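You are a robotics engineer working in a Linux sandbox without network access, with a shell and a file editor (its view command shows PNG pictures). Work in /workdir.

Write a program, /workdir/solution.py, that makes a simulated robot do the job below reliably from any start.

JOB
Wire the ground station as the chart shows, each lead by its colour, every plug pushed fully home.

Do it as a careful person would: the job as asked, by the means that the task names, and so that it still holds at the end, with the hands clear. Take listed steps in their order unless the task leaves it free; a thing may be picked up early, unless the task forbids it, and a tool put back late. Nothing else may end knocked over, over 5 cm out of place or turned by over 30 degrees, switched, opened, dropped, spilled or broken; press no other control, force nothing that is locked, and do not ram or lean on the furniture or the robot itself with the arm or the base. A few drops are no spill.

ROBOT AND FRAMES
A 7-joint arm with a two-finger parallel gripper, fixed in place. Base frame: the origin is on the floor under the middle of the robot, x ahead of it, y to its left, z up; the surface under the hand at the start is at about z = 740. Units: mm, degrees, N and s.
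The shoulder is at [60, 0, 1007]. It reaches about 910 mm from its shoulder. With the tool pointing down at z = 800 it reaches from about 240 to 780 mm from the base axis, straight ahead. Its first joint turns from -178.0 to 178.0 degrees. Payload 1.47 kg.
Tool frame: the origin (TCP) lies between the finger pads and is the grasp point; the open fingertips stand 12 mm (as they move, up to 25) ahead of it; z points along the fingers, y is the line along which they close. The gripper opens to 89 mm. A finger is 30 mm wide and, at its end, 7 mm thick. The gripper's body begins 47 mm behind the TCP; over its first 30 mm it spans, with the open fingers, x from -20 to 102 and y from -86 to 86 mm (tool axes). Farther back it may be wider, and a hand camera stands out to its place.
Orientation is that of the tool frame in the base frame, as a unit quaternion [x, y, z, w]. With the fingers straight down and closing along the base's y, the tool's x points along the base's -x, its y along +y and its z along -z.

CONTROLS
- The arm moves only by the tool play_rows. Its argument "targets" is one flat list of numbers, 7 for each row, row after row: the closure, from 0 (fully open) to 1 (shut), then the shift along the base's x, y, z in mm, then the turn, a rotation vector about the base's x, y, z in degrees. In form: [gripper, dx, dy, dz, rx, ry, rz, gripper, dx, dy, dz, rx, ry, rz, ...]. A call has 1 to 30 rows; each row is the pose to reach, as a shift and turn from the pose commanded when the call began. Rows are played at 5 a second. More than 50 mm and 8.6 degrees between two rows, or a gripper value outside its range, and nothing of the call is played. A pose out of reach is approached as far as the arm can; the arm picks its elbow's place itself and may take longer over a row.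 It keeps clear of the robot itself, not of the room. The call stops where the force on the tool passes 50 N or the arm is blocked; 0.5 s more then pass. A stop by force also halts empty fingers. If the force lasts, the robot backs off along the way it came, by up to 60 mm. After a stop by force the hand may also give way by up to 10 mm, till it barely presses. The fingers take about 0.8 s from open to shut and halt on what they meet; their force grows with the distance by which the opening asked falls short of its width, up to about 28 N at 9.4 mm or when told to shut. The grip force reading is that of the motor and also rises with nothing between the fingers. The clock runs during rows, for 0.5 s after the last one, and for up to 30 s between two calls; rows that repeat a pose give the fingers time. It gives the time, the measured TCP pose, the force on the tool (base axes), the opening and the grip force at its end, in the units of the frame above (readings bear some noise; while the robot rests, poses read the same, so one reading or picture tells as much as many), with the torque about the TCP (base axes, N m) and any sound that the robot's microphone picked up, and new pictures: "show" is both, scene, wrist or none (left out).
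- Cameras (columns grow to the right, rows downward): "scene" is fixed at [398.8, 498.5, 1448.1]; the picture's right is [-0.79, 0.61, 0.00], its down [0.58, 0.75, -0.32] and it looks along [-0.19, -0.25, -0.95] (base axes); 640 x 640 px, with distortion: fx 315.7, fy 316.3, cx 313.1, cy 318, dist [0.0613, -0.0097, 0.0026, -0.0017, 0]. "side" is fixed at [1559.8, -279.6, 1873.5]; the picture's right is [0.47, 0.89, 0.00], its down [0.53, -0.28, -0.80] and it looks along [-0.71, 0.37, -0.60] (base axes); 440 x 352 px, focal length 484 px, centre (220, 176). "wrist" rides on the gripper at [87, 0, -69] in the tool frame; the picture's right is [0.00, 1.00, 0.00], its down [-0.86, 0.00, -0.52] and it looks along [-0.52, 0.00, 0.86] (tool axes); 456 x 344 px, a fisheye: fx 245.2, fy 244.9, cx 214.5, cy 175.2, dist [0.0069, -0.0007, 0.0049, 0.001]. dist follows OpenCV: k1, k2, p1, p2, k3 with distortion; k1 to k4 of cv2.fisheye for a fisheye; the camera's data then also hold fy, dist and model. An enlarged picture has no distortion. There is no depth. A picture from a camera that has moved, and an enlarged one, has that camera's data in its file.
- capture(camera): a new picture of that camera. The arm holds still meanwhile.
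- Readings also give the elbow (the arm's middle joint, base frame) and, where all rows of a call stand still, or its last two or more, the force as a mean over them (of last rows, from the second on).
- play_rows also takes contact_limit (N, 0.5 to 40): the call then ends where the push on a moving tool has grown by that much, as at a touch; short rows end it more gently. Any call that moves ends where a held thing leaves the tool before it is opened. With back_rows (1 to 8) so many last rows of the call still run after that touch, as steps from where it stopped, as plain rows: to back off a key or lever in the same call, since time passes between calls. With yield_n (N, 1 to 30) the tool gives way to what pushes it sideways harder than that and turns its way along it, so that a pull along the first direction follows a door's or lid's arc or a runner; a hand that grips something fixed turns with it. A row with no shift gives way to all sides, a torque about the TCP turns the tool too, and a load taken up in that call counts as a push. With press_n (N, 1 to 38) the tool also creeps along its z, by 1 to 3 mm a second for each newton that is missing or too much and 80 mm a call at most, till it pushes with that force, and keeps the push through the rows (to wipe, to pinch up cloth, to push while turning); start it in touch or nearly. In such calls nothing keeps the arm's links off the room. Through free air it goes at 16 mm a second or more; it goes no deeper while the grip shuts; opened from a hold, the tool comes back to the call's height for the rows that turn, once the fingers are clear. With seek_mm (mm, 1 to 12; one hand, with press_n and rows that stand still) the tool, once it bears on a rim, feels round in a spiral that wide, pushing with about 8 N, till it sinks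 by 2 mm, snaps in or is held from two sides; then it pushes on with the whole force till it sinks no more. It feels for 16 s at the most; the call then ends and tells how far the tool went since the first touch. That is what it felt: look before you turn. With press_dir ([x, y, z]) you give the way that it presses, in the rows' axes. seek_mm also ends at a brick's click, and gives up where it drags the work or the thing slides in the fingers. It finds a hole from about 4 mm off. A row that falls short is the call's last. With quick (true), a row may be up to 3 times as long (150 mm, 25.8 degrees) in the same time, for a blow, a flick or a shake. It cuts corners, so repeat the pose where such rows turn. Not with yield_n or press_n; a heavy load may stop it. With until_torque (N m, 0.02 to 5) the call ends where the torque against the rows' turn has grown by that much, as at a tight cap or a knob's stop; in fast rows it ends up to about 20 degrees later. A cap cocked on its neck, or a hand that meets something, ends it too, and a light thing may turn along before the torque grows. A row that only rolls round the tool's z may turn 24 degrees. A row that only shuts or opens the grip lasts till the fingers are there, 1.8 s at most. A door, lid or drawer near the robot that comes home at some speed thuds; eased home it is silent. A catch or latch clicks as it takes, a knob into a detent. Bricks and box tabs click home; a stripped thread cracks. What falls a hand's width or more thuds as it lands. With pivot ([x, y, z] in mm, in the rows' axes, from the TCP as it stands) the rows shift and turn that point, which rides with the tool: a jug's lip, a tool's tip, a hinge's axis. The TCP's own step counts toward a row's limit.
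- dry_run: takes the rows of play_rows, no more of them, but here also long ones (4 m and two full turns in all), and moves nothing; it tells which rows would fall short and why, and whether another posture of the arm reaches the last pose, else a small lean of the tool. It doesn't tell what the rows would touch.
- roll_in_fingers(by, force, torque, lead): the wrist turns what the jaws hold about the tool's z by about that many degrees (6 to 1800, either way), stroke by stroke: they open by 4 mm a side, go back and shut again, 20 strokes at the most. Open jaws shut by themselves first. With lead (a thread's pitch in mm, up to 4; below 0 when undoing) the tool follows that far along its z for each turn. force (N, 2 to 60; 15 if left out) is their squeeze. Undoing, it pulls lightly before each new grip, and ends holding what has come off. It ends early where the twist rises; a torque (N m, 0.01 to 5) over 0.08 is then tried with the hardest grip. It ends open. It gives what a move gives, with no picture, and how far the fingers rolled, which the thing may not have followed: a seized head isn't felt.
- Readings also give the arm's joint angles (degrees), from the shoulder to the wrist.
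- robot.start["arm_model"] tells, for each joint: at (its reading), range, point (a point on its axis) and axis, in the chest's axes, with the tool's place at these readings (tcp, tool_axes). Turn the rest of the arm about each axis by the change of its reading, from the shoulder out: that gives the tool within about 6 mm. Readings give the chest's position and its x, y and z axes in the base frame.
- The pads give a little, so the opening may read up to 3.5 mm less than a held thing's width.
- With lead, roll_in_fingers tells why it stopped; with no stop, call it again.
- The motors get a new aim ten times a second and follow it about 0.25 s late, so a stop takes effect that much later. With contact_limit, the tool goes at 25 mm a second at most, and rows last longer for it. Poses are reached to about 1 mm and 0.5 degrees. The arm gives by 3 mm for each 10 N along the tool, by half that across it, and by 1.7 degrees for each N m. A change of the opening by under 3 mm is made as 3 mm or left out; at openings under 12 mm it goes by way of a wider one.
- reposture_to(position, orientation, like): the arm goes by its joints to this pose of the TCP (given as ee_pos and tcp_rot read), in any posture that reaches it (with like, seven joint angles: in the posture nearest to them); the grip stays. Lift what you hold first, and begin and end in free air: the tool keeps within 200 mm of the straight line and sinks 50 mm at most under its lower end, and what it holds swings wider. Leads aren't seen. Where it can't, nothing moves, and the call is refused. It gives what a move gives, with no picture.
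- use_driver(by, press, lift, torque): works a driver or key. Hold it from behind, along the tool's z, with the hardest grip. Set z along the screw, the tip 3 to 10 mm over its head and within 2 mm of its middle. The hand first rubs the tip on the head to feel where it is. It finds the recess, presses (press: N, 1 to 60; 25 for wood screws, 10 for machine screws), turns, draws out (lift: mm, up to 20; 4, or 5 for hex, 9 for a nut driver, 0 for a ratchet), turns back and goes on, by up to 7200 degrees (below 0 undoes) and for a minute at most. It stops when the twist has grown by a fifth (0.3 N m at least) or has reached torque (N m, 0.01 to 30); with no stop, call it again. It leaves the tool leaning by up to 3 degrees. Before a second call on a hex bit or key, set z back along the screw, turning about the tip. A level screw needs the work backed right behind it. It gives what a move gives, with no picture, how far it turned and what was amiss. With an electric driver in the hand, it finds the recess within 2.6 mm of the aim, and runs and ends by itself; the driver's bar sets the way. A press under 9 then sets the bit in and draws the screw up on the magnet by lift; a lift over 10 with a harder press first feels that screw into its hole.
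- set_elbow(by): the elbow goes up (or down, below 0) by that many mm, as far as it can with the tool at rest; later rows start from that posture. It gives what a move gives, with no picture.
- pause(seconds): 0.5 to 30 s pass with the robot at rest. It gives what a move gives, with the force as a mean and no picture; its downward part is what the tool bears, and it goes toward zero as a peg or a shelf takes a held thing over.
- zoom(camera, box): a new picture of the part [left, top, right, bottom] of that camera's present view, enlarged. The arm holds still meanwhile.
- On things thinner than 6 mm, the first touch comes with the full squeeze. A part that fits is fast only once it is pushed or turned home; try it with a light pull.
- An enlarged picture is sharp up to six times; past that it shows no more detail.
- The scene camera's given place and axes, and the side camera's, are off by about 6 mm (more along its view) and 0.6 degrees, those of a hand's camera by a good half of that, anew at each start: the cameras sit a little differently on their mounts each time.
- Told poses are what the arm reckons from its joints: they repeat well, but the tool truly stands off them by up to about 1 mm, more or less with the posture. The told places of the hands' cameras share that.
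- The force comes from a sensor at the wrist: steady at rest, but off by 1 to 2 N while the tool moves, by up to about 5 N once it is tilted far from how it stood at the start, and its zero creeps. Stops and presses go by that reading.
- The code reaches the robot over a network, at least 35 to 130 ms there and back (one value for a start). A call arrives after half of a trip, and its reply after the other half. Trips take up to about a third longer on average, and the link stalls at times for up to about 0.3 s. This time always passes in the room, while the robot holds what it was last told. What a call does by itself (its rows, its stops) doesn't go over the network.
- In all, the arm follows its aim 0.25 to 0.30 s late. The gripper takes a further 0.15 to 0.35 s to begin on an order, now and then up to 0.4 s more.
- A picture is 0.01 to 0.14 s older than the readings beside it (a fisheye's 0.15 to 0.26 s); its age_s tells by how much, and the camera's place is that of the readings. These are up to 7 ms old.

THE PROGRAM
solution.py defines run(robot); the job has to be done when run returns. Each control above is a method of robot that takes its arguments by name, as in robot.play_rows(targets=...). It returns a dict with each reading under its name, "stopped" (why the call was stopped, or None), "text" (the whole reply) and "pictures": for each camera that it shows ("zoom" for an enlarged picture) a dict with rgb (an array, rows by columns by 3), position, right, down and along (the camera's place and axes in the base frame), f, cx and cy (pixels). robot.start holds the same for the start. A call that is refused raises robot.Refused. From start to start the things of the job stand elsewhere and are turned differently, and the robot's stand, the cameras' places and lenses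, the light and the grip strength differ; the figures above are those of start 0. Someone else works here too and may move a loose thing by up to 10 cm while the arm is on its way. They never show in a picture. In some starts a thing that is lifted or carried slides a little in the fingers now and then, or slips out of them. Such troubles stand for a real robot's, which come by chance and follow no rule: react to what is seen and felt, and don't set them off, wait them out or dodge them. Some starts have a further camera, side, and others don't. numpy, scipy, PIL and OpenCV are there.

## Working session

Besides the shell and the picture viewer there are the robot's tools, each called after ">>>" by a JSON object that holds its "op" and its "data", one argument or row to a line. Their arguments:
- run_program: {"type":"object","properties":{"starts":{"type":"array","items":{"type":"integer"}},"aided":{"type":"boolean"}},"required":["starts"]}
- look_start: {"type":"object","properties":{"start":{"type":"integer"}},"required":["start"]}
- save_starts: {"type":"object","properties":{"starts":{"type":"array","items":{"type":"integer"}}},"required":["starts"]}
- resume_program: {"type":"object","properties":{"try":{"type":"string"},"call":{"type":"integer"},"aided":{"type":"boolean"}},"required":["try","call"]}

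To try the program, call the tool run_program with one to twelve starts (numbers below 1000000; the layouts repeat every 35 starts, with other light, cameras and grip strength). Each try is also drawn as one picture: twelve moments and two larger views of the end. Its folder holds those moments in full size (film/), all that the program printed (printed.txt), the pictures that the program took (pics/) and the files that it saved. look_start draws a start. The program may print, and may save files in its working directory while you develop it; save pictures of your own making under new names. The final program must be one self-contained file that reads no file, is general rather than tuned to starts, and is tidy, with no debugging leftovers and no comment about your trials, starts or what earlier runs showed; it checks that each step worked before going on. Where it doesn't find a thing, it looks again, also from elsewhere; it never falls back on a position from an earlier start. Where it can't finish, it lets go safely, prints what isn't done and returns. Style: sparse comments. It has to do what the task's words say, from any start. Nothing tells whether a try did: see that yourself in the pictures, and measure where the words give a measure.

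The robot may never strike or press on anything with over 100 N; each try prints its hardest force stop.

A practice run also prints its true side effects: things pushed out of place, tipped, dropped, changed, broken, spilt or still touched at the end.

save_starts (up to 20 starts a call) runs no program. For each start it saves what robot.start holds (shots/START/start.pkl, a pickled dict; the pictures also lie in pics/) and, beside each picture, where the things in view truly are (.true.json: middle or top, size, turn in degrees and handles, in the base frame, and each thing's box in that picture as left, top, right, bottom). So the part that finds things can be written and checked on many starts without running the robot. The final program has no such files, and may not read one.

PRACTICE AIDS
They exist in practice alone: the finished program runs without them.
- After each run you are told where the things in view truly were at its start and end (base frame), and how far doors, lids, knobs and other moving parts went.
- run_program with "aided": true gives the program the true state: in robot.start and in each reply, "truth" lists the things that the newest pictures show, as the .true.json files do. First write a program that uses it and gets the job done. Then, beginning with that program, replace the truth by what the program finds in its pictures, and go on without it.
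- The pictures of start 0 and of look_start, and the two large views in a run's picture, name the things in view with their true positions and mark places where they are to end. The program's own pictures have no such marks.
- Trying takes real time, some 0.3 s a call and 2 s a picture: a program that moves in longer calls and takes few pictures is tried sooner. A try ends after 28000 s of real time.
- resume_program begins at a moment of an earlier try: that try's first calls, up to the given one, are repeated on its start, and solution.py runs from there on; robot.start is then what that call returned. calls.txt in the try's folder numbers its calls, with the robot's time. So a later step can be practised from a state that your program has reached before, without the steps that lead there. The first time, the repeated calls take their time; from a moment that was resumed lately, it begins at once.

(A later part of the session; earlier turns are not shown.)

>>> {"op": "run_program", "data": {
  "starts": [388,394,395,396,397,398,399,400,401,402,403,404]
}}

```text
start 388: the program ran to its end; ended at 960 s after 603 calls; force stops 0; side effects: none; picture: runs/073_start388/film.png
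truly, at the start (base frame, mm): red lead middle [167.0, 333.0, 743.0]; red plug middle [-75.0, 332.0, 746.0], turned 91.0 degrees; red plug middle [410.0, 335.0, 746.0], turned -90.0 degrees; yellow lead middle [342.0, 512.0, 743.0]; yellow plug middle [98.0, 500.0, 746.0], turned 98.0 degrees; yellow plug middle [587.0, 524.0, 746.0], turned -87.0 degrees; blue lead middle [73.0, 510.0, 744.0]; blue plug middle [-166.0, 545.0, 746.0], turned 82.0 degrees; blue plug middle [310.0, 462.0, 746.0], turned -95.0 degrees; orange lead middle [243.0, 434.0, 743.0]; orange plug middle [1.0, 429.0, 746.0], turned 91.0 degrees; orange plug middle [486.0, 438.0, 746.0], turned -89.0 degrees; purple lead middle [99.0, 461.0, 743.0]; purple plug middle [-143.0, 430.0, 746.0], turned 100.0 degrees; purple plug middle [334.0, 521.0, 746.0], turned -69.0 degrees
truly, at the end (base frame, mm): red lead middle [49.0, 413.0, 757.0]; red plug middle [-70.0, 525.0, 780.0], turned 0.0 degrees; red plug middle [110.0, 525.0, 780.0], turned 1.0 degrees; yellow lead middle [148.0, 452.0, 760.0]; yellow plug middle [-20.0, 527.0, 780.0], turned 0.0 degrees; yellow plug middle [234.0, 527.0, 780.0], turned 0.0 degrees; blue lead middle [143.0, 420.0, 754.0]; blue plug middle [62.0, 525.0, 780.0], turned -56.0 degrees; blue plug middle [282.0, 525.0, 780.0], turned -1.0 degrees; orange lead middle [263.0, 424.0, 757.0]; orange plug middle [158.0, 525.0, 780.0], turned -1.0 degrees; orange plug middle [412.0, 525.0, 780.0], turned 0.0 degrees; purple lead middle [324.0, 464.0, 759.0]; purple plug middle [330.0, 527.0, 780.0], turned 0.0 degrees; purple plug middle [462.0, 527.0, 780.0], turned 0.0 degrees
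All leads are plugged in as the chart shows.

start 394: the program ran to its end; ended at 892 s after 584 calls; force stops 0; side effects: none; picture: runs/073_start394/film.png
truly, at the start (base frame, mm): red lead middle [293.0, 279.0, 743.0]; red plug middle [50.0, 283.0, 746.0], turned 89.0 degrees; red plug middle [535.0, 275.0, 746.0], turned -91.0 degrees; yellow lead middle [476.0, 348.0, 743.0]; yellow plug middle [233.0, 327.0, 746.0], turned 94.0 degrees; yellow plug middle [719.0, 377.0, 746.0], turned -85.0 degrees; blue lead middle [319.0, 359.0, 744.0]; blue plug middle [77.0, 381.0, 746.0], turned 85.0 degrees; blue plug middle [560.0, 331.0, 747.0], turned -94.0 degrees; orange lead middle [404.0, 389.0, 743.0]; orange plug middle [161.0, 389.0, 746.0], turned 88.0 degrees; orange plug middle [646.0, 404.0, 746.0], turned -85.0 degrees; purple lead middle [272.0, 429.0, 743.0]; purple plug middle [28.0, 449.0, 746.0], turned 84.0 degrees; purple plug middle [515.0, 438.0, 746.0], turned -79.0 degrees
truly, at the end (base frame, mm): red lead middle [203.0, 366.0, 758.0]; red plug middle [80.0, 475.0, 780.0], turned 0.0 degrees; red plug middle [260.0, 475.0, 780.0], turned 1.0 degrees; yellow lead middle [289.0, 379.0, 758.0]; yellow plug middle [130.0, 477.0, 780.0], turned 0.0 degrees; yellow plug middle [384.0, 477.0, 780.0], turned 0.0 degrees; blue lead middle [332.0, 374.0, 764.0]; blue plug middle [212.0, 475.0, 780.0], turned 0.0 degrees; blue plug middle [432.0, 475.0, 780.0], turned 0.0 degrees; orange lead middle [422.0, 368.0, 756.0]; orange plug middle [308.0, 475.0, 780.0], turned 0.0 degrees; orange plug middle [561.0, 475.0, 780.0], turned -1.0 degrees; purple lead middle [490.0, 379.0, 761.0]; purple plug middle [480.0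, 477.0, 780.0], turned 0.0 degrees; purple plug middle [612.0, 477.0, 780.0], turned 0.0 degrees
All leads are plugged in as the chart shows.

start 395: the program ran to its end; ended at 988 s after 637 calls; force stops 0; side effects: none; picture: runs/073_start395/film.png
truly, at the start (base frame, mm): red lead middle [255.0, 345.0, 743.0]; red plug middle [13.0, 364.0, 746.0], turned 86.0 degrees; red plug middle [497.0, 326.0, 746.0], turned -95.0 degrees; yellow lead middle [436.0, 412.0, 743.0]; yellow plug middle [192.0, 382.0, 746.0], turned 96.0 degrees; yellow plug middle [679.0, 440.0, 746.0], turned -83.0 degrees; blue lead middle [149.0, 411.0, 743.0]; blue plug middle [-93.0, 426.0, 746.0], turned 87.0 degrees; blue plug middle [387.0, 372.0, 747.0], turned -109.0 degrees; orange lead middle [386.0, 505.0, 743.0]; orange plug middle [143.0, 498.0, 746.0], turned 92.0 degrees; orange plug middle [628.0, 512.0, 746.0], turned -88.0 degrees; purple lead middle [247.0, 448.0, 743.0]; purple plug middle [2.0, 448.0, 746.0], turned 90.0 degrees; purple plug middle [492.0, 449.0, 746.0], turned -90.0 degrees
truly, at the end (base frame, mm): red lead middle [143.0, 412.0, 758.0]; red plug middle [30.0, 524.0, 780.0], turned 2.0 degrees; red plug middle [210.0, 525.0, 780.0], turned 1.0 degrees; yellow lead middle [226.0, 420.0, 757.0]; yellow plug middle [80.0, 527.0, 780.0], turned 0.0 degrees; yellow plug middle [334.0, 527.0, 780.0], turned 0.0 degrees; blue lead middle [242.0, 416.0, 759.0]; blue plug middle [162.0, 525.0, 780.0], turned -1.0 degrees; blue plug middle [382.0, 525.0, 780.0], turned 0.0 degrees; orange lead middle [371.0, 423.0, 755.0]; orange plug middle [257.0, 525.0, 780.0], turned -1.0 degrees; orange plug middle [512.0,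 525.0, 780.0], turned -106.0 degrees; purple lead middle [438.0, 430.0, 759.0]; purple plug middle [430.0, 527.0, 780.0], turned -1.0 degrees; purple plug middle [562.0, 527.0, 780.0], turned 0.0 degrees
All leads are plugged in as the chart shows.

start 396: the program ran to its end; ended at 1061 s after 670 calls; force stops 0; side effects: none; picture: runs/073_start396/film.png
truly, at the start (base frame, mm): red lead middle [83.0, 383.0, 743.0]; red plug middle [-160.0, 387.0, 746.0], turned 89.0 degrees; red plug middle [326.0, 379.0, 746.0], turned -91.0 degrees; yellow lead middle [238.0, 425.0, 743.0]; yellow plug middle [-6.0, 406.0, 746.0], turned 94.0 degrees; yellow plug middle [482.0, 444.0, 746.0], turned -86.0 degrees; blue lead middle [96.0, 449.0, 743.0]; blue plug middle [-147.0, 453.0, 746.0], turned 89.0 degrees; blue plug middle [338.0, 445.0, 746.0], turned -91.0 degrees; orange lead middle [229.0, 474.0, 743.0]; orange plug middle [-13.0, 472.0, 746.0], turned 91.0 degrees; orange plug middle [472.0, 476.0, 746.0], turned -90.0 degrees; purple lead middle [174.0, 550.0, 743.0]; purple plug middle [-71.0, 544.0, 746.0], turned 92.0 degrees; purple plug middle [419.0, 557.0, 746.0], turned -88.0 degrees
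truly, at the end (base frame, mm): red lead middle [43.0, 460.0, 757.0]; red plug middle [-70.0, 575.0, 780.0], turned 0.0 degrees; red plug middle [111.0, 574.0, 780.0], turned 3.0 degrees; yellow lead middle [141.0, 477.0, 757.0]; yellow plug middle [-20.0, 577.0, 780.0], turned 1.0 degrees; yellow plug middle [234.0, 577.0, 780.0], turned 1.0 degrees; blue lead middle [176.0, 458.0, 757.0]; blue plug middle [62.0, 575.0, 780.0], turned 0.0 degrees; blue plug middle [282.0, 575.0, 780.0], turned 0.0 degrees; orange lead middle [287.0, 462.0, 759.0]; orange plug middle [158.0, 575.0, 780.0], turned 0.0 degrees; orange plug middle [412.0, 575.0, 780.0], turned 0.0 degrees; purple lead middle [350.0, 474.0, 759.0]; purple plug middle [330.0, 577.0, 780.0], turned 0.0 degrees; purple plug middle [462.0, 577.0, 780.0], turned 0.0 degrees
All leads are plugged in as the chart shows.

start 397: the program ran to its end; ended at 921 s after 585 calls; force stops 0; side effects: none; picture: runs/073_start397/film.png
truly, at the start (base frame, mm): red lead middle [237.0, -238.0, 743.0]; red plug middle [246.0, 4.0, 746.0], turned -2.0 degrees; red plug middle [229.0, -481.0, 746.0], turned 178.0 degrees; yellow lead middle [263.0, -443.0, 743.0]; yellow plug middle [256.0, -200.0, 746.0], turned 9.0 degrees; yellow plug middle [247.0, -688.0, 746.0], turned 176.0 degrees; blue lead middle [290.0, -338.0, 743.0]; blue plug middle [281.0, -95.0, 746.0], turned 2.0 degrees; blue plug middle [299.0, -580.0, 746.0], turned -178.0 degrees; orange lead middle [349.0, -425.0, 743.0]; orange plug middle [387.0, -185.0, 746.0], turned -9.0 degrees; orange plug middle [312.0, -665.0, 746.0], turned 171.0 degrees; purple lead middle [394.0, -297.0, 743.0]; purple plug middle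 [404.0, -52.0, 746.0], turned -2.0 degrees; purple plug middle [385.0, -542.0, 746.0], turned 178.0 degrees
truly, at the end (base frame, mm): red lead middle [303.0, -168.0, 758.0]; red plug middle [425.0, -80.0, 780.0], turned -90.0 degrees; red plug middle [425.0, -260.0, 780.0], turned -90.0 degrees; yellow lead middle [334.0, -297.0, 760.0]; yellow plug middle [427.0, -130.0, 780.0], turned -89.0 degrees; yellow plug middle [427.0, -384.0, 780.0], turned -90.0 degrees; blue lead middle [307.0, -321.0, 758.0]; blue plug middle [425.0, -212.0, 780.0], turned -90.0 degrees; blue plug middle [425.0, -432.0, 780.0], turned -90.0 degrees; orange lead middle [317.0, -442.0, 756.0]; orange plug middle [425.0, -308.0, 780.0], turned -90.0 degrees; orange plug middle [425.0, -562.0, 780.0], turned -90.0 degrees; purple lead middle [319.0, -499.0, 757.0]; purple plug middle [427.0, -480.0, 780.0], turned -91.0 degrees; purple plug middle [427.0, -612.0, 780.0], turned -90.0 degrees
All leads are plugged in as the chart shows.

start 398: the program ran to its end; ended at 1102 s after 736 calls; force stops 1, the hardest at 50 N; side effects: none; picture: runs/073_start398/film.png
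truly, at the start (base frame, mm): red lead middle [248.0, 339.0, 743.0]; red plug middle [6.0, 338.0, 746.0], turned 90.0 degrees; red plug middle [491.0, 340.0, 746.0], turned -90.0 degrees; yellow lead middle [334.0, 365.0, 743.0]; yellow plug middle [89.0, 356.0, 746.0], turned 92.0 degrees; yellow plug middle [579.0, 374.0, 746.0], turned -88.0 degrees; blue lead middle [175.0, 508.0, 743.0]; blue plug middle [-68.0, 514.0, 746.0], turned 89.0 degrees; blue plug middle [418.0, 503.0, 746.0], turned -91.0 degrees; orange lead middle [426.0, 471.0, 743.0]; orange plug middle [185.0, 445.0, 746.0], turned 96.0 degrees; orange plug middle [668.0, 497.0, 746.0], turned -84.0 degrees; purple lead middle [243.0, 466.0, 743.0]; purple plug middle [0.0, 434.0, 746.0], turned 97.0 degrees; purple plug middle [486.0, 497.0, 746.0], turned -83.0 degrees
truly, at the end (base frame, mm): red lead middle [120.0, 403.0, 757.0]; red plug middle [30.0, 525.0, 780.0], turned 0.0 degrees; red plug middle [210.0, 525.0, 780.0], turned 0.0 degrees; yellow lead middle [244.0, 433.0, 761.0]; yellow plug middle [80.0, 527.0, 780.0], turned 1.0 degrees; yellow plug middle [334.0, 527.0, 780.0], turned 1.0 degrees; blue lead middle [267.0, 408.0, 755.0]; blue plug middle [162.0, 525.0, 780.0], turned -1.0 degrees; blue plug middle [382.0, 525.0, 780.0], turned 0.0 degrees; orange lead middle [386.0, 412.0, 758.0]; orange plug middle [258.0, 525.0, 780.0], turned 0.0 degrees; orange plug middle [512.0, 525.0, 780.0], turned -1.0 degrees; purple lead middle [456.0, 416.0, 758.0]; purple plug middle [430.0, 527.0, 780.0], turned -1.0 degrees; purple plug middle [562.0, 527.0, 780.0], turned 0.0 degrees
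All leads are plugged in as the chart shows.

start 399: the program ran to its end; ended at 880 s after 580 calls; force stops 1, the hardest at 50 N; side effects: none; picture: runs/073_start399/film.png
truly, at the start (base frame, mm): red lead middle [204.0, 383.0, 745.0]; red plug middle [-31.0, 323.0, 746.0], turned 104.0 degrees; red plug middle [440.0, 441.0, 746.0], turned -79.0 degrees; yellow lead middle [388.0, 296.0, 743.0]; yellow plug middle [144.0, 311.0, 746.0], turned 87.0 degrees; yellow plug middle [633.0, 281.0, 746.0], turned -94.0 degrees; blue lead middle [260.0, 405.0, 743.0]; blue plug middle [26.0, 467.0, 746.0], turned 75.0 degrees; blue plug middle [498.0, 358.0, 746.0], turned -96.0 degrees; orange lead middle [447.0, 424.0, 743.0]; orange plug middle [206.0, 439.0, 746.0], turned 96.0 degrees; orange plug middle [689.0, 405.0, 746.0], turned -94.0 degrees; purple lead middle [367.0, 405.0, 744.0]; purple plug middle [122.0, 406.0, 746.0], turned 90.0 degrees; purple plug middle [612.0, 400.0, 746.0], turned -91.0 degrees
truly, at the end (base frame, mm): red lead middle [245.0, 417.0, 776.0]; red plug middle [80.0, 475.0, 780.0], turned 1.0 degrees; red plug middle [260.0, 475.0, 780.0], turned 1.0 degrees; yellow lead middle [259.0, 363.0, 756.0]; yellow plug middle [130.0, 477.0, 780.0], turned 0.0 degrees; yellow plug middle [384.0, 477.0, 780.0], turned 0.0 degrees; blue lead middle [304.0, 363.0, 755.0]; blue plug middle [212.0, 475.0, 780.0], turned 0.0 degrees; blue plug middle [432.0, 475.0, 779.0], turned 1.0 degrees; orange lead middle [460.0, 373.0, 758.0]; orange plug middle [308.0, 475.0, 780.0], turned 0.0 degrees; orange plug middle [562.0, 474.0, 780.0], turned 1.0 degrees; purple lead middle [471.0, 406.0, 764.0];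 purple plug middle [479.0, 477.0, 780.0], turned -1.0 degrees; purple plug middle [611.0, 477.0, 780.0], turned -1.0 degrees
All leads are plugged in as the chart shows.

start 400: the program ran to its end; ended at 916 s after 607 calls; force stops 0; side effects: none; picture: runs/073_start400/film.png
truly, at the start (base frame, mm): red lead middle [132.0, 394.0, 743.0]; red plug middle [-110.0, 405.0, 746.0], turned 91.0 degrees; red plug middle [373.0, 389.0, 746.0], turned -82.0 degrees; yellow lead middle [383.0, 404.0, 744.0]; yellow plug middle [166.0, 316.0, 747.0], turned 131.0 degrees; yellow plug middle [624.0, 411.0, 746.0], turned -92.0 degrees; blue lead middle [205.0, 359.0, 743.0]; blue plug middle [-37.0, 353.0, 749.0], turned 93.0 degrees; blue plug middle [448.0, 357.0, 749.0], turned -90.0 degrees; orange lead middle [313.0, 394.0, 743.0]; orange plug middle [75.0, 439.0, 746.0], turned 88.0 degrees; orange plug middle [550.0, 344.0, 746.0], turned -102.0 degrees; purple lead middle [94.0, 405.0, 744.0]; purple plug middle [-141.0, 342.0, 746.0], turned 100.0 degrees; purple plug middle [332.0, 450.0, 746.0], turned -89.0 degrees
truly, at the end (base frame, mm): red lead middle [134.0, 398.0, 762.0]; red plug middle [-20.0, 475.0, 780.0], turned 1.0 degrees; red plug middle [160.0, 475.0, 780.0], turned 1.0 degrees; yellow lead middle [166.0, 382.0, 756.0]; yellow plug middle [30.0, 477.0, 780.0], turned 0.0 degrees; yellow plug middle [284.0, 477.0, 780.0], turned 0.0 degrees; blue lead middle [197.0, 376.0, 762.0]; blue plug middle [112.0, 475.0, 780.0], turned 0.0 degrees; blue plug middle [332.0, 475.0, 780.0], turned 0.0 degrees; orange lead middle [314.0, 396.0, 766.0]; orange plug middle [208.0, 475.0, 780.0], turned 0.0 degrees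; orange plug middle [462.0, 475.0, 780.0], turned 1.0 degrees; purple lead middle [362.0, 414.0, 774.0]; purple plug middle [379.0, 477.0, 780.0], turned -1.0 degrees; purple plug middle [511.0, 477.0, 780.0], turned -1.0 degrees
All leads are plugged in as the chart shows.

start 401: the program ran to its end; ended at 1024 s after 676 calls; force stops 0; side effects: none; picture: runs/073_start401/film.png
truly, at the start (base frame, mm): red lead middle [182.0, 390.0, 743.0]; red plug middle [-57.0, 352.0, 746.0], turned 93.0 degrees; red plug middle [422.0, 430.0, 746.0], turned -81.0 degrees; yellow lead middle [327.0, 329.0, 743.0]; yellow plug middle [83.0, 308.0, 746.0], turned 97.0 degrees; yellow plug middle [572.0, 340.0, 746.0], turned -88.0 degrees; blue lead middle [145.0, 333.0, 743.0]; blue plug middle [-97.0, 308.0, 746.0], turned 96.0 degrees; blue plug middle [386.0, 357.0, 746.0], turned -84.0 degrees; orange lead middle [273.0, 372.0, 743.0]; orange plug middle [31.0, 379.0, 747.0], turned 83.0 degrees; orange plug middle [516.0, 371.0, 746.0], turned -90.0 degrees; purple lead middle [351.0, 458.0, 743.0]; purple plug middle [106.0, 457.0, 746.0], turned 90.0 degrees; purple plug middle [596.0, 458.0, 746.0], turned -90.0 degrees
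truly, at the end (base frame, mm): red lead middle [175.0, 391.0, 759.0]; red plug middle [30.0, 475.0, 780.0], turned 1.0 degrees; red plug middle [210.0, 475.0, 780.0], turned 1.0 degrees; yellow lead middle [262.0, 409.0, 768.0]; yellow plug middle [80.0, 477.0, 780.0], turned 1.0 degrees; yellow plug middle [334.0, 477.0, 780.0], turned 1.0 degrees; blue lead middle [273.0, 357.0, 758.0]; blue plug middle [162.0, 475.0, 779.0], turned 0.0 degrees; blue plug middle [382.0, 475.0, 780.0], turned 0.0 degrees; orange lead middle [386.0, 366.0, 757.0]; orange plug middle [258.0, 475.0, 780.0], turned 0.0 degrees; orange plug middle [511.0, 474.0, 780.0], turned -1.0 degrees; purple lead middle [472.0, 360.0, 755.0]; purple plug middle [430.0, 477.0, 780.0], turned -1.0 degrees; purple plug middle [562.0, 477.0, 780.0], turned 0.0 degrees
All leads are plugged in as the chart shows.

start 402: the program ran to its end; ended at 908 s after 602 calls; force stops 0; side effects: none; picture: runs/073_start402/film.png
truly, at the start (base frame, mm): red lead middle [250.0, 333.0, 743.0]; red plug middle [7.0, 331.0, 746.0], turned 91.0 degrees; red plug middle [493.0, 336.0, 746.0], turned -89.0 degrees; yellow lead middle [356.0, 424.0, 744.0]; yellow plug middle [119.0, 368.0, 746.0], turned 95.0 degrees; yellow plug middle [590.0, 495.0, 746.0], turned -74.0 degrees; blue lead middle [220.0, 409.0, 744.0]; blue plug middle [-21.0, 412.0, 746.0], turned 99.0 degrees; blue plug middle [461.0, 394.0, 746.0], turned -90.0 degrees; orange lead middle [381.0, 439.0, 745.0]; orange plug middle [140.0, 443.0, 746.0], turned 97.0 degrees; orange plug middle [623.0, 437.0, 746.0], turned -88.0 degrees; purple lead middle [194.0, 427.0, 743.0]; purple plug middle [-43.0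, 378.0, 746.0], turned 90.0 degrees; purple plug middle [428.0, 499.0, 746.0], turned -74.0 degrees
truly, at the end (base frame, mm): red lead middle [150.0, 414.0, 757.0]; red plug middle [30.0, 525.0, 780.0], turned 0.0 degrees; red plug middle [210.0, 525.0, 780.0], turned 1.0 degrees; yellow lead middle [241.0, 439.0, 755.0]; yellow plug middle [80.0, 527.0, 780.0], turned 0.0 degrees; yellow plug middle [334.0, 527.0, 780.0], turned 0.0 degrees; blue lead middle [272.0, 408.0, 756.0]; blue plug middle [162.0, 525.0, 780.0], turned 0.0 degrees; blue plug middle [382.0, 525.0, 780.0], turned 0.0 degrees; orange lead middle [369.0, 422.0, 757.0]; orange plug middle [258.0, 525.0, 780.0], turned 0.0 degrees; orange plug middle [512.0, 525.0, 780.0], turned -99.0 degrees; purple lead middle [457.0, 418.0, 757.0]; purple plug middle [430.0, 527.0, 780.0], turned 0.0 degrees; purple plug middle [562.0, 527.0, 780.0], turned 0.0 degrees
All leads are plugged in as the chart shows.

start 403: the program ran to its end; ended at 807 s after 537 calls; force stops 0; side effects: none; picture: runs/073_start403/film.png
truly, at the start (base frame, mm): red lead middle [167.0, 392.0, 743.0]; red plug middle [-75.0, 413.0, 746.0], turned 85.0 degrees; red plug middle [409.0, 371.0, 746.0], turned -95.0 degrees; yellow lead middle [358.0, 445.0, 743.0]; yellow plug middle [114.0, 434.0, 746.0], turned 93.0 degrees; yellow plug middle [603.0, 457.0, 746.0], turned -87.0 degrees; blue lead middle [70.0, 506.0, 743.0]; blue plug middle [-169.0, 464.0, 746.0], turned 97.0 degrees; blue plug middle [309.0, 542.0, 746.0], turned -81.0 degrees; orange lead middle [233.0, 413.0, 743.0]; orange plug middle [-9.0, 425.0, 746.0], turned 87.0 degrees; orange plug middle [476.0, 401.0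, 746.0], turned -93.0 degrees; purple lead middle [176.0, 506.0, 744.0]; purple plug middle [-68.0, 497.0, 746.0], turned 99.0 degrees; purple plug middle [421.0, 510.0, 746.0], turned -88.0 degrees
truly, at the end (base frame, mm): red lead middle [68.0, 453.0, 759.0]; red plug middle [-20.0, 575.0, 780.0], turned 0.0 degrees; red plug middle [160.0, 575.0, 780.0], turned 0.0 degrees; yellow lead middle [159.0, 462.0, 758.0]; yellow plug middle [30.0, 577.0, 780.0], turned 0.0 degrees; yellow plug middle [284.0, 577.0, 780.0], turned 0.0 degrees; blue lead middle [213.0, 458.0, 756.0]; blue plug middle [112.0, 575.0, 779.0], turned 0.0 degrees; blue plug middle [332.0, 575.0, 780.0], turned 0.0 degrees; orange lead middle [339.0, 463.0, 757.0]; orange plug middle [208.0, 575.0, 780.0], turned 0.0 degrees; orange plug middle [462.0, 575.0, 780.0], turned 0.0 degrees; purple lead middle [415.0, 461.0, 757.0]; purple plug middle [380.0, 577.0, 780.0], turned 0.0 degrees; purple plug middle [512.0, 577.0, 780.0], turned 0.0 degrees
All leads are plugged in as the chart shows.

start 404: the program ran to its end; ended at 869 s after 548 calls; force stops 0; side effects: none; picture: runs/073_start404/film.png
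truly, at the start (base frame, mm): red lead middle [239.0, -217.0, 743.0]; red plug middle [235.0, 26.0, 746.0], turned 1.0 degrees; red plug middle [243.0, -460.0, 746.0], turned -179.0 degrees; yellow lead middle [266.0, -335.0, 743.0]; yellow plug middle [257.0, -90.0, 746.0], turned 3.0 degrees; yellow plug middle [266.0, -580.0, 746.0], turned 179.0 degrees; blue lead middle [275.0, -92.0, 743.0]; blue plug middle [244.0, 149.0, 746.0], turned 7.0 degrees; blue plug middle [306.0, -333.0, 746.0], turned -173.0 degrees; orange lead middle [374.0, -289.0, 743.0]; orange plug middle [406.0, -48.0, 746.0], turned -7.0 degrees; orange plug middle [342.0, -530.0, 746.0], turned 172.0 degrees; purple lead middle [351.0, -86.0, 743.0]; purple plug middle [318.0, 157.0, 746.0], turned 8.0 degrees; purple plug middle [384.0, -329.0, 747.0], turned -172.0 degrees
truly, at the end (base frame, mm): red lead middle [303.0, -73.0, 757.0]; red plug middle [425.0, 20.0, 780.0], turned -90.0 degrees; red plug middle [425.0, -160.0, 780.0], turned -90.0 degrees; yellow lead middle [317.0, -169.0, 756.0]; yellow plug middle [427.0, -30.0, 780.0], turned -90.0 degrees; yellow plug middle [427.0, -284.0, 780.0], turned -90.0 degrees; blue lead middle [307.0, -223.0, 758.0]; blue plug middle [425.0, -112.0, 780.0], turned -90.0 degrees; blue plug middle [425.0, -332.0, 780.0], turned -90.0 degrees; orange lead middle [324.0, -318.0, 757.0]; orange plug middle [425.0, -208.0, 780.0], turned -91.0 degrees; orange plug middle [425.0, -462.0, 780.0], turned -90.0 degrees; purple lead middle [301.0, -436.0, 758.0]; purple plug middle [427.0, -380.0, 780.0], turned -90.0 degrees; purple plug middle [427.0, -512.0, 780.0], turned -90.0 degrees
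All leads are plugged in as the chart shows.
```

```bash
cd /workdir; for s in 398 399; do echo $s; awk '{print $4}' runs/073_start$s/calls.txt | awk '{c=substr($1,1,2); printf "%s", (c=="pl"?"p":c=="re"?"R":c=="pa"?"_":c=="zo"?"z":c=="ca"?"C":c=="dr"?"d":"?"); if(NR%100==0) printf " %d\n", NR}'; echo; done; head -3 runs/073_start398/calls.txt; awk 'NF>4' runs/073_start398/calls.txt | head -3
```

```text
398
pR_zzRR_zzzR_zzR_zzRR_zzR_zR_CzzR_CzzR_zR_dzppppppzdpppppzppppppppppppppppR_CzzR_CzzR_zR_dzppppppzdp 100
ppppzpppppppppppppppppppR_CzzR_CzzR_zRR_dzpppppzdppppzpppppppppppppppppR_CzzR_CzzR_zR_dzppppppdppppp 200
ppR_CzzR_CzzR_zR_dzppppppzdpppppzpppppppppppppppppppR_CzzR_CzzR_zR_dzppppppzdpppppzppppppppppppppppp 300
ppRR_CzzR_CzzR_zR_dzpppppzdppppzpppppppppppppppppppR_CzzR_CzzR_zR_dzppppppzdppppppzppppppppppppppppp 400
ppppR_CzzR_CzzR_zR_dzpppppzdpppppzpppppppppppppppppR_CzzR_CzzR_zRR_dzpppppzdppppppppR_CzzR_CzzR_zR_d 500
zppppppzdppppzpppppppppppppppppppppppR_CzzR_CzzR_zRR_dzpppppdppppppppRR_CzzR_CzzR_zR_dzppppppzdppppp 600
zppppppppppppppppppppR_zzR_zzzR_zzzR_zzpR_pppppppppppppppppdpppppppR_CzzR_CzzR_zR_dzppppppzdpppzpppp 700
pppppppppppppppppR_zzR_zzzR_zzzR_zzp
399
pR_zzR_zzzR_zzR_zzR_zzR_zR_CzzR_CzzR_zR_dzppppppzdpppppzppppppppppppppppppppR_CzzR_CzzR_zR_dzppppppz 100
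dpppppzpppppppppppppppppppR_CzzR_CzzR_zR_dzppppppzdpppppzppppppppppppppppppppppppppppR_CzzR_CzzR_zR_ 200
dzpppppdppppppppR_CzzR_CzzR_zR_dzpppppzdpppppzpppppppppppppppppppR_CzzR_CzzR_zR_dzpppppzdppppzpppppp 300
pppppppppppR_CzzR_CzzR_zR_dzppppppzdppppzpppppppppppppppppppppR_CzzR_CzzR_zRR_dzpppppzdpppppzppppppp 400
pppppppppppppppR_CzzR_CzzR_zR_dzpppppzdpppppzpppppppppppppppppR_CzzR_CzzR_zRR_dzpppppzdpppppzppppppp 500
ppppppppppppR_CzzR_CzzR_zR_dzpppppzdpppppzpppppppppppppppppppR_zzR_zzzR_zzzR_zzp
1 2.0 s play_rows
2 5.6 s reposture_to
3 6.7 s pause
```

```bash
cd /workdir && cat > solution.py <<'E'
def run(robot):
    r = robot.pause(seconds=0.5)
    print([l for l in r["text"].split("\n") if l.startswith(("ee_pos", "stops", "opening", "wrist_force"))])
E
sed -n '636,668p' runs/073_start398/calls.txt | awk '{printf "%s:%s(%s) ", $1,substr($4,1,2),$2}'; echo; sed -n '141,186p' runs/073_start399/calls.txt | awk '{printf "%s:%s(%s) ", $1,substr($4,1,2),$2}'
```

```text
636:re(956.4) 637:pa(957.5) 638:zo(957.6) 639:zo(957.7) 640:pl(959.7) 641:re(961.7) 642:pa(962.7) 643:pl(965.2) 644:pl(967.6) 645:pl(970.0) 646:pl(971.4) 647:pl(972.9) 648:pl(974.2) 649:pl(975.6) 650:pl(977.0) 651:pl(978.4) 652:pl(979.8) 653:pl(981.2) 654:pl(982.6) 655:pl(984.0) 656:pl(985.0) 657:pl(986.4) 658:pl(988.0) 659:pl(990.2) 660:dr(990.4) 661:pl(991.6) 662:pl(993.9) 663:pl(996.6) 664:pl(998.6) 665:pl(1000.4) 666:pl(1001.8) 667:pl(1010.4) 668:re(1012.0) 
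141:pa(211.3) 142:dr(211.4) 143:zo(211.5) 144:pl(213.1) 145:pl(215.1) 146:pl(218.3) 147:pl(219.3) 148:pl(222.0) 149:pl(224.6) 150:zo(224.7) 151:dr(224.8) 152:pl(227.0) 153:pl(228.2) 154:pl(231.5) 155:pl(234.0) 156:pl(236.0) 157:zo(236.1) 158:pl(238.2) 159:pl(239.8) 160:pl(241.8) 161:pl(243.2) 162:pl(244.6) 163:pl(246.0) 164:pl(247.4) 165:pl(248.8) 166:pl(250.3) 167:pl(251.7) 168:pl(253.1) 169:pl(254.5) 170:pl(255.9) 171:pl(256.8) 172:pl(258.2) 173:pl(259.6) 174:pl(261.1) 175:pl(262.5) 176:pl(263.9) 177:pl(265.3) 178:pl(267.5) 179:pl(268.9) 180:pl(270.3) 181:pl(271.7) 182:pl(273.1) 183:pl(274.9) 184:pl(276.4) 185:pl(284.0) 186:re(286.0) 
```

>>> {"op": "resume_program", "data": {
  "try": "073_start398",
  "call": 642
}}

```text
start 398: the program ran to its end; ended at 964 s after 1 calls; force stops 0; side effects: none; picture: runs/074_start398/film.png
truly, at the start (base frame, mm): red lead middle [248.0, 339.0, 743.0]; red plug middle [6.0, 338.0, 746.0], turned 90.0 degrees; red plug middle [491.0, 340.0, 746.0], turned -90.0 degrees; yellow lead middle [334.0, 365.0, 743.0]; yellow plug middle [89.0, 356.0, 746.0], turned 92.0 degrees; yellow plug middle [579.0, 374.0, 746.0], turned -88.0 degrees; blue lead middle [175.0, 508.0, 743.0]; blue plug middle [-68.0, 514.0, 746.0], turned 89.0 degrees; blue plug middle [418.0, 503.0, 746.0], turned -91.0 degrees; orange lead middle [426.0, 471.0, 743.0]; orange plug middle [185.0, 445.0, 746.0], turned 96.0 degrees; orange plug middle [668.0, 497.0, 746.0], turned -84.0 degrees; purple lead middle [243.0, 466.0, 743.0]; purple plug middle [0.0, 434.0, 746.0], turned 97.0 degrees; purple plug middle [486.0, 497.0, 746.0], turned -83.0 degrees
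truly, at the end (base frame, mm): red lead middle [120.0, 403.0, 757.0]; red plug middle [30.0, 525.0, 780.0], turned 0.0 degrees; red plug middle [210.0, 525.0, 780.0], turned 0.0 degrees; yellow lead middle [243.0, 433.0, 761.0]; yellow plug middle [80.0, 527.0, 780.0], turned 1.0 degrees; yellow plug middle [334.0, 527.0, 780.0], turned 0.0 degrees; blue lead middle [267.0, 408.0, 755.0]; blue plug middle [162.0, 525.0, 780.0], turned -2.0 degrees; blue plug middle [382.0, 525.0, 780.0], turned 0.0 degrees; orange lead middle [398.0, 414.0, 759.0]; orange plug middle [258.0, 525.0, 780.0], turned 0.0 degrees; orange plug middle [512.0, 524.0, 781.0], turned 1.0 degrees; purple lead middle [455.0, 418.0, 758.0]; purple plug middle [430.0, 527.0, 780.0], turned -1.0 degrees; purple plug middle [562.0, 527.0, 780.0], turned 0.0 degrees
['ee_pos: [512.4, 481.0, 863.1]', 'wrist_force: [-0.1, 1.2, 0.2]', 'opening: 21.9']
```

>>> {"op": "resume_program", "data": {
  "try": "073_start399",
  "call": 186
}}

```text
start 399: the program ran to its end; ended at 287 s after 1 calls; force stops 1, the hardest at 50 N; side effects: none; picture: runs/075_start399/film.png
truly, at the start (base frame, mm): red lead middle [204.0, 383.0, 745.0]; red plug middle [-31.0, 323.0, 746.0], turned 104.0 degrees; red plug middle [440.0, 441.0, 746.0], turned -79.0 degrees; yellow lead middle [388.0, 296.0, 743.0]; yellow plug middle [144.0, 311.0, 746.0], turned 87.0 degrees; yellow plug middle [633.0, 281.0, 746.0], turned -94.0 degrees; blue lead middle [260.0, 405.0, 743.0]; blue plug middle [26.0, 467.0, 746.0], turned 75.0 degrees; blue plug middle [498.0, 358.0, 746.0], turned -96.0 degrees; orange lead middle [447.0, 424.0, 743.0]; orange plug middle [206.0, 439.0, 746.0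], turned 96.0 degrees; orange plug middle [689.0, 405.0, 746.0], turned -94.0 degrees; purple lead middle [367.0, 405.0, 744.0]; purple plug middle [122.0, 406.0, 746.0], turned 90.0 degrees; purple plug middle [612.0, 400.0, 746.0], turned -91.0 degrees
truly, at the end (base frame, mm): red lead middle [204.0, 383.0, 745.0]; red plug middle [-31.0, 323.0, 746.0], turned 104.0 degrees; red plug middle [440.0, 441.0, 747.0], turned -78.0 degrees; yellow lead middle [256.0, 362.0, 757.0]; yellow plug middle [130.0, 477.0, 780.0], turned 0.0 degrees; yellow plug middle [384.0, 477.0, 780.0], turned 0.0 degrees; blue lead middle [260.0, 405.0, 743.0]; blue plug middle [26.0, 467.0, 746.0], turned 75.0 degrees; blue plug middle [498.0, 358.0, 746.0], turned -96.0 degrees; orange lead middle [423.0, 409.0, 753.0]; orange plug middle [203.0, 444.0, 746.0], turned 94.0 degrees; orange plug middle [562.0, 475.0, 779.0], turned 1.0 degrees; purple lead middle [367.0, 405.0, 744.0]; purple plug middle [122.0, 406.0, 746.0], turned 90.0 degrees; purple plug middle [612.0, 400.0, 746.0], turned -91.0 degrees
['ee_pos: [549.3, 303.4, 1010.5]', 'wrist_force: [-0.2, 0.4, 0.2]', 'opening: 21.9', 'stops so far: 1, the hardest at 50 N']
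```

```bash
cd /workdir && cp tmp/final_073.py solution.py && md5sum solution.py && wc -l solution.py && python3 -m py_compile solution.py && echo ok && grep -n "def press\|def creep\|HARDEST_PUSH" solution.py
```

```text
7a07131ffe2b4746afe73b0d7c2b6892  solution.py
1855 solution.py
ok
1306:LIGHT_PUSH, HARDEST_PUSH = 11.0, 41.0
1697:    def creep(self, socket, entered):
1705:    def press(self, socket, held, most, entered):
1739:            entered = self.press(socket, held, HARDEST_PUSH, False)
1768:        self.press(socket, held, min(self.snap_forces.get(socket, 20) + 12, HARDEST_PUSH), True)
```

```bash
cd /workdir && ls -d */ | head -30; ls -d */07[3-5]* 2>/dev/null | head -30
```

```text
__pycache__/
pics/
runs/
shots/
src/
start0/
tmp/
runs/073_start388
runs/073_start394
runs/073_start395
runs/073_start396
runs/073_start397
runs/073_start398
runs/073_start399
runs/073_start400
runs/073_start401
runs/073_start402
runs/073_start403
runs/073_start404
runs/074_start398
runs/075_start399
```

```bash
cd /workdir && sed -n 1640,1855p solution.py
```

```text
        for _ in range(3):
            if self.lower():
                break
            self.make_room()
        else:
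            self.lower()
        self.withdraw()

    def low_point(self, p, R):
        """The place under p at which the hand is just above the table."""
        return p - max((p + hand_points(self.arm.opening) @ R.T)[:, 2].min() - TABLE - 3, 0) * UP

    def lower(self):
        """Tells whether the hand got down to the table or to something on it."""
        arm, low = self.arm, self.low_point(self.arm.p, self.arm.R)
        return arm.p[2] < low[2] + 5 or arm.line(low, step=5, within=10, contact_limit=2.5) or bool(arm.stopped)

    def make_room(self):
        """Draw the hand aside, or set it upright, so that the arm can go down."""
        arm, station = self.arm, self.station
        upright = Rot.align_vectors([-UP], [arm.R[:, 2]])[0].as_matrix() @ arm.R
        for x, y, R in itertools.product((-50, 50, 0, -100, 100), (0, -30, 30), (arm.R, upright)):
            p = arm.p + station.axes @ [x, y, 10]
            way = [(p, R), (self.low_point(p, R), R)]
            hand = np.array([q + arm.planner.hand @ Q.T for q, Q in waypoints([(arm.p, arm.R), *way])])
            if station.local(p)[1] > TABLE_EDGE + 40 and station.distance(hand).min() > 6 and arm.reaches(*way):
                arm.line(p, R, contact_limit=5)
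                return

    def withdraw(self, back=0.0):
        """Open the fingers and get them out from round the plug."""
        arm = self.arm
        arm.grip(READY_OPENING + 2, rest=3)
        arm.settle(arm.p + self.station.axes @ [0, -back, 24], step=10)
        self.rise()

    def rise(self):
        """Go up higher than a lead can follow. One that hangs on the fingers is slackened till it drops off."""
        arm, low = self.arm, self.arm.p
        for swing in (0, 60, -60, 120, -120, 180):
            arm.tare()
            arm.line(arm.p + max(TABLE + 250 - arm.p[2], 0) * UP, contact_limit=4)
            if not arm.stopped:
                return
            pull = level(heading_of(arm.load) + swing)
            arm.line(low, contact_limit=4)
            for length in (35, 25, 15):
                if self.station.distance(arm.p + length * pull + hand_points(arm.opening) @ arm.R.T).min() > 6:
                    arm.line(arm.p + length * pull, contact_limit=4)
                    break
        raise Trouble("a lead hangs on the hand")

    def to_go(self, socket, held):
        """How far the held plug stands from home."""
        arm, station = self.arm, self.station
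        return (station.socket(socket) - arm.p - arm.R @ held.centre) @ station.inward - PLUG_HALF[0]

    def creep(self, socket, entered):
        """A short push. The hand yields sideways, and turns with a pin that has entered, so that it doesn't jam."""
        arm, inward, mouth = self.arm, self.station.inward, self.station.socket(socket)
        across = np.eye(3) - np.outer(inward, inward)
        spin = Rot.from_rotvec(entered * TURN_YIELD * across @ arm.twist(mouth), degrees=True).as_matrix()
        swing = (spin - np.eye(3)) @ (arm.p - mouth)
        arm.nudge((3 if entered else 2) * inward + YIELD * across @ arm.load + swing, spin @ arm.R)

    def press(self, socket, held, most, entered):
        """Push till the plug snaps in, then firmly against its stop. Tells whether the pin is in its hole.

        The push stays light till the pin gives way or is well past the socket's face.
        """
        arm, inward, hardest, touch = self.arm, self.station.inward, 0.0, -np.inf
        for _ in range(25):
            left, hardest = self.to_go(socket, held), max(hardest, np.linalg.norm(arm.load))
            touch = max(touch, left) if arm.load @ inward < -2 else touch
            entered = entered or arm.snapped or left < max(touch - 0.7, pin_length(socket) - 4.5)
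            if arm.snapped or left < -4.5 or hardest > (most if entered else LIGHT_PUSH):
                break
            self.creep(socket, entered)
        if arm.snapped:
            self.snap_forces[socket] = hardest
            for _ in range(6):
                if -arm.load @ inward < np.clip(hardest + 5, 18, 29) and self.to_go(socket, held) > left - 2.5:
                    self.creep(socket, True)
        arm.relax()
        return entered

    def push_home(self, socket, held):
        """Feel for the socket's hole and push the held plug in. Tells whether it snapped home."""
        arm, station = self.arm, self.station
        seat, R = seat_pose(station, socket, held)
        pin, droop = pin_length(socket), 1.5 * held.axes[2, 0] ** 2
        arm.tare()
        arm.line(*before_socket(station, socket, held)[1], step=10, rest=0, contact_limit=6)
        for right, up in SEARCH:
            start = seat + station.axes @ [right, -pin - 4.5, up + droop]
            if not arm.settle(start, R, step=5, rest=3):
                break
            arm.tare()
            arm.line(start + 9.5 * station.inward, R, step=1.5, rest=0, contact_limit=4)
            entered = self.press(socket, held, HARDEST_PUSH, False)
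            if entered or arm.opening < PLUG_HALF[1]:
                break
        left = self.to_go(socket, held)
        if not arm.snapped:
            self.draw_out(pin + 10 - left)
            return False
        # Where a plug snapped home tells how deep the sockets truly lie.
        station.origin -= np.clip(left, -1, 2.5) / (1 + len(self.snap_forces)) * station.inward
        return True

    def draw_out(self, length):
        arm = self.arm
        arm.settle(arm.p - max(length, 0) * self.station.inward, step=2.5)
        arm.line(arm.p + self.station.axes @ [0, -20, 30], contact_limit=6)

    def reseat(self, socket, out):
        """Take hold of a plug in its socket and push it home. One that never snaps in is drawn out for a new try."""
        arm, station = self.arm, self.station
        held = nominal_hold(self.colours[socket], suited_tilts(station, socket)[0])
        seat, R = seat_pose(station, socket, held)
        grip = seat - max(out, 0) * station.inward
        arm.grip(READY_OPENING + 2)
        arm.travel(grip + station.axes @ [0, -25, 60], R)
        arm.line(grip + station.axes @ [0, -7, 22], R, contact_limit=5)
        if not arm.line(grip, R, step=4, rest=3, contact_limit=5):
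            raise Trouble(f"the plug in {socket_name(socket)} can't be taken")
        arm.tare()
        arm.grip(0, rest=6)
        self.press(socket, held, min(self.snap_forces.get(socket, 20) + 12, HARDEST_PUSH), True)
        left = self.to_go(socket, held)
        if not arm.snapped and (socket not in self.snap_forces or left > 3.5):
            station.filled.discard(socket)
            self.snap_forces.pop(socket, None)
            self.draw_out(pin_length(socket) + 10 - left)
            return self.lay_down(held)
        self.felt_home.add(socket)
        self.withdraw(8)

    def connect(self, socket, grasp):
        """Take a plug and plug it in, or at least lay it where that can be done."""
        arm, station, onward = self.arm, self.station, []
        if not grasp.style.rough and fits(station, socket, grasp.held, 1.5):
            last = before_socket(station, socket, grasp.held)
            onward = next(carry_ways(station, grasp.held, (grasp.hover, grasp.R), last[0], None), []) + last
        self.hover(grasp, onward)
        expected = self.take(self.refine(grasp))
        held = onward and measure_hold(arm, expected, socket)
        if held and fits(station, socket, held, 1.5) and self.carry(held, *before_socket(station, socket, held)):
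            held = measure_hold(arm, expected, socket)
            if held and fits(station, socket, held, 1.5) and self.push_home(socket, held):
                station.filled.add(socket)
                return self.withdraw(8)
        if arm.opening < 3:
            raise Trouble(f"the {grasp.plug.colour} plug slipped out")
        self.lay_down(held or expected)

    def work_on(self, socket, sighted):
        """One try at a plug: by its body where that promises well, else by its cable."""
        failed = self.failed_at(sighted)
        self.felt_home.clear()
        self.attempts.append(Attempt(sighted.colour, sighted.centre))
        plug = self.study(sighted)
        if not plug and not failed:
            raise Trouble(f"the {sighted.colour} plug is no longer there")
        styles, spots = [a.style for a in failed if a.style], [a.spot for a in failed if a.spot is not None]
        grasp = plug and plan_grasp(self.arm, plug, socket, self.neighbours(sighted), styles)
        cost = grasp.cost + 2 * len(styles) + 8 * snared(self.station, self.pairs, plug, 0) if grasp else np.inf
        if cost > 4.5:
            tug = plan_tug(self.arm, sighted, self.anchor(sighted.colour), self.pairs, spots)
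            if tug and 3 + 0.45 * tug[0].cost + 0.7 * len(spots) < cost:
                self.attempts[-1] = self.attempts[-1]._replace(spot=tug[0].plug.centre)
                return self.tug(*tug)
        if not grasp:
            raise Trouble(f"the {sighted.colour} plug is out of reach")
        self.attempts[-1] = self.attempts[-1]._replace(style=grasp.style)
        self.connect(socket, grasp)

    def wire(self):
        """Tells whether all plugs were seen to be home."""
        for _ in range(45):
            with suppress(Trouble, self.arm.robot.Refused):
                self.clear_hand()
                if len(self.station.filled) < len(SOCKETS):
                    self.plugs = self.survey()
                    socket, plug = self.choose()
                    self.work_on(socket, plug)
                elif self.all_home():
                    return True
        return False

    def clear_hand(self):
        """Put down what the fingers hold, and get the hand well above the leads."""
        arm = self.arm
        if arm.closure == 1 and arm.opening > 1:
            self.let_go()
        elif arm.p[2] < TABLE + 200:
            arm.closure = min(arm.closure, 1 - READY_OPENING / FULL_OPENING)
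            self.rise()


def run(robot):
    arm = Arm(robot)
    try:
        arm.grip(READY_OPENING)
        station = measure_station(arm, locate_station(arm))
        job = Job(arm, station, study_chart(arm, station))
    except (Trouble, robot.Refused) as trouble:
        print(f"Nothing is wired: {trouble}.")
        return
    if job.wire():
        print("All leads are plugged in as the chart shows.")
    else:
        missing = [f"{job.colours[s]} plug in {socket_name(s)}" for s in sorted(set(job.colours) - station.filled)]
        print("Not done:", ", ".join(missing) or "the last check of the plugs")
    with suppress(Trouble, robot.Refused):
        job.clear_hand()
```

```bash
cd /workdir && sed -n 155,185p runs/073_start399/calls.txt | cut -c1-220; echo; sed -n 640,662p runs/073_start398/calls.txt | cut -c1-220; cat runs/073_start398/printed.txt runs/073_start399/printed.txt
```

```text
155 234.0 s play_rows
156 236.0 s play_rows
157 236.1 s zoom
158 238.2 s play_rows
159 239.8 s play_rows
160 241.8 s play_rows
161 243.2 s play_rows
162 244.6 s play_rows
163 246.0 s play_rows
164 247.4 s play_rows
165 248.8 s play_rows
166 250.3 s play_rows
167 251.7 s play_rows
168 253.1 s play_rows
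169 254.5 s play_rows
170 255.9 s play_rows
171 256.8 s play_rows
172 258.2 s play_rows
173 259.6 s play_rows
174 261.1 s play_rows
175 262.5 s play_rows
176 263.9 s play_rows
177 265.3 s play_rows
178 267.5 s play_rows
179 268.9 s play_rows
180 270.3 s play_rows
181 271.7 s play_rows
182 273.1 s play_rows
183 274.9 s play_rows
184 276.4 s play_rows
185 284.0 s play_rows

640 959.7 s play_rows
641 961.7 s reposture_to
642 962.7 s pause
643 965.2 s play_rows
644 967.6 s play_rows
645 970.0 s play_rows
646 971.4 s play_rows
647 972.9 s play_rows
648 974.2 s play_rows
649 975.6 s play_rows
650 977.0 s play_rows
651 978.4 s play_rows
652 979.8 s play_rows
653 981.2 s play_rows
654 982.6 s play_rows
655 984.0 s play_rows
656 985.0 s play_rows
657 986.4 s play_rows
658 988.0 s play_rows
659 990.2 s play_rows
660 990.4 s dry_run
661 991.6 s play_rows
662 993.9 s play_rows
All leads are plugged in as the chart shows.
All leads are plugged in as the chart shows.
```

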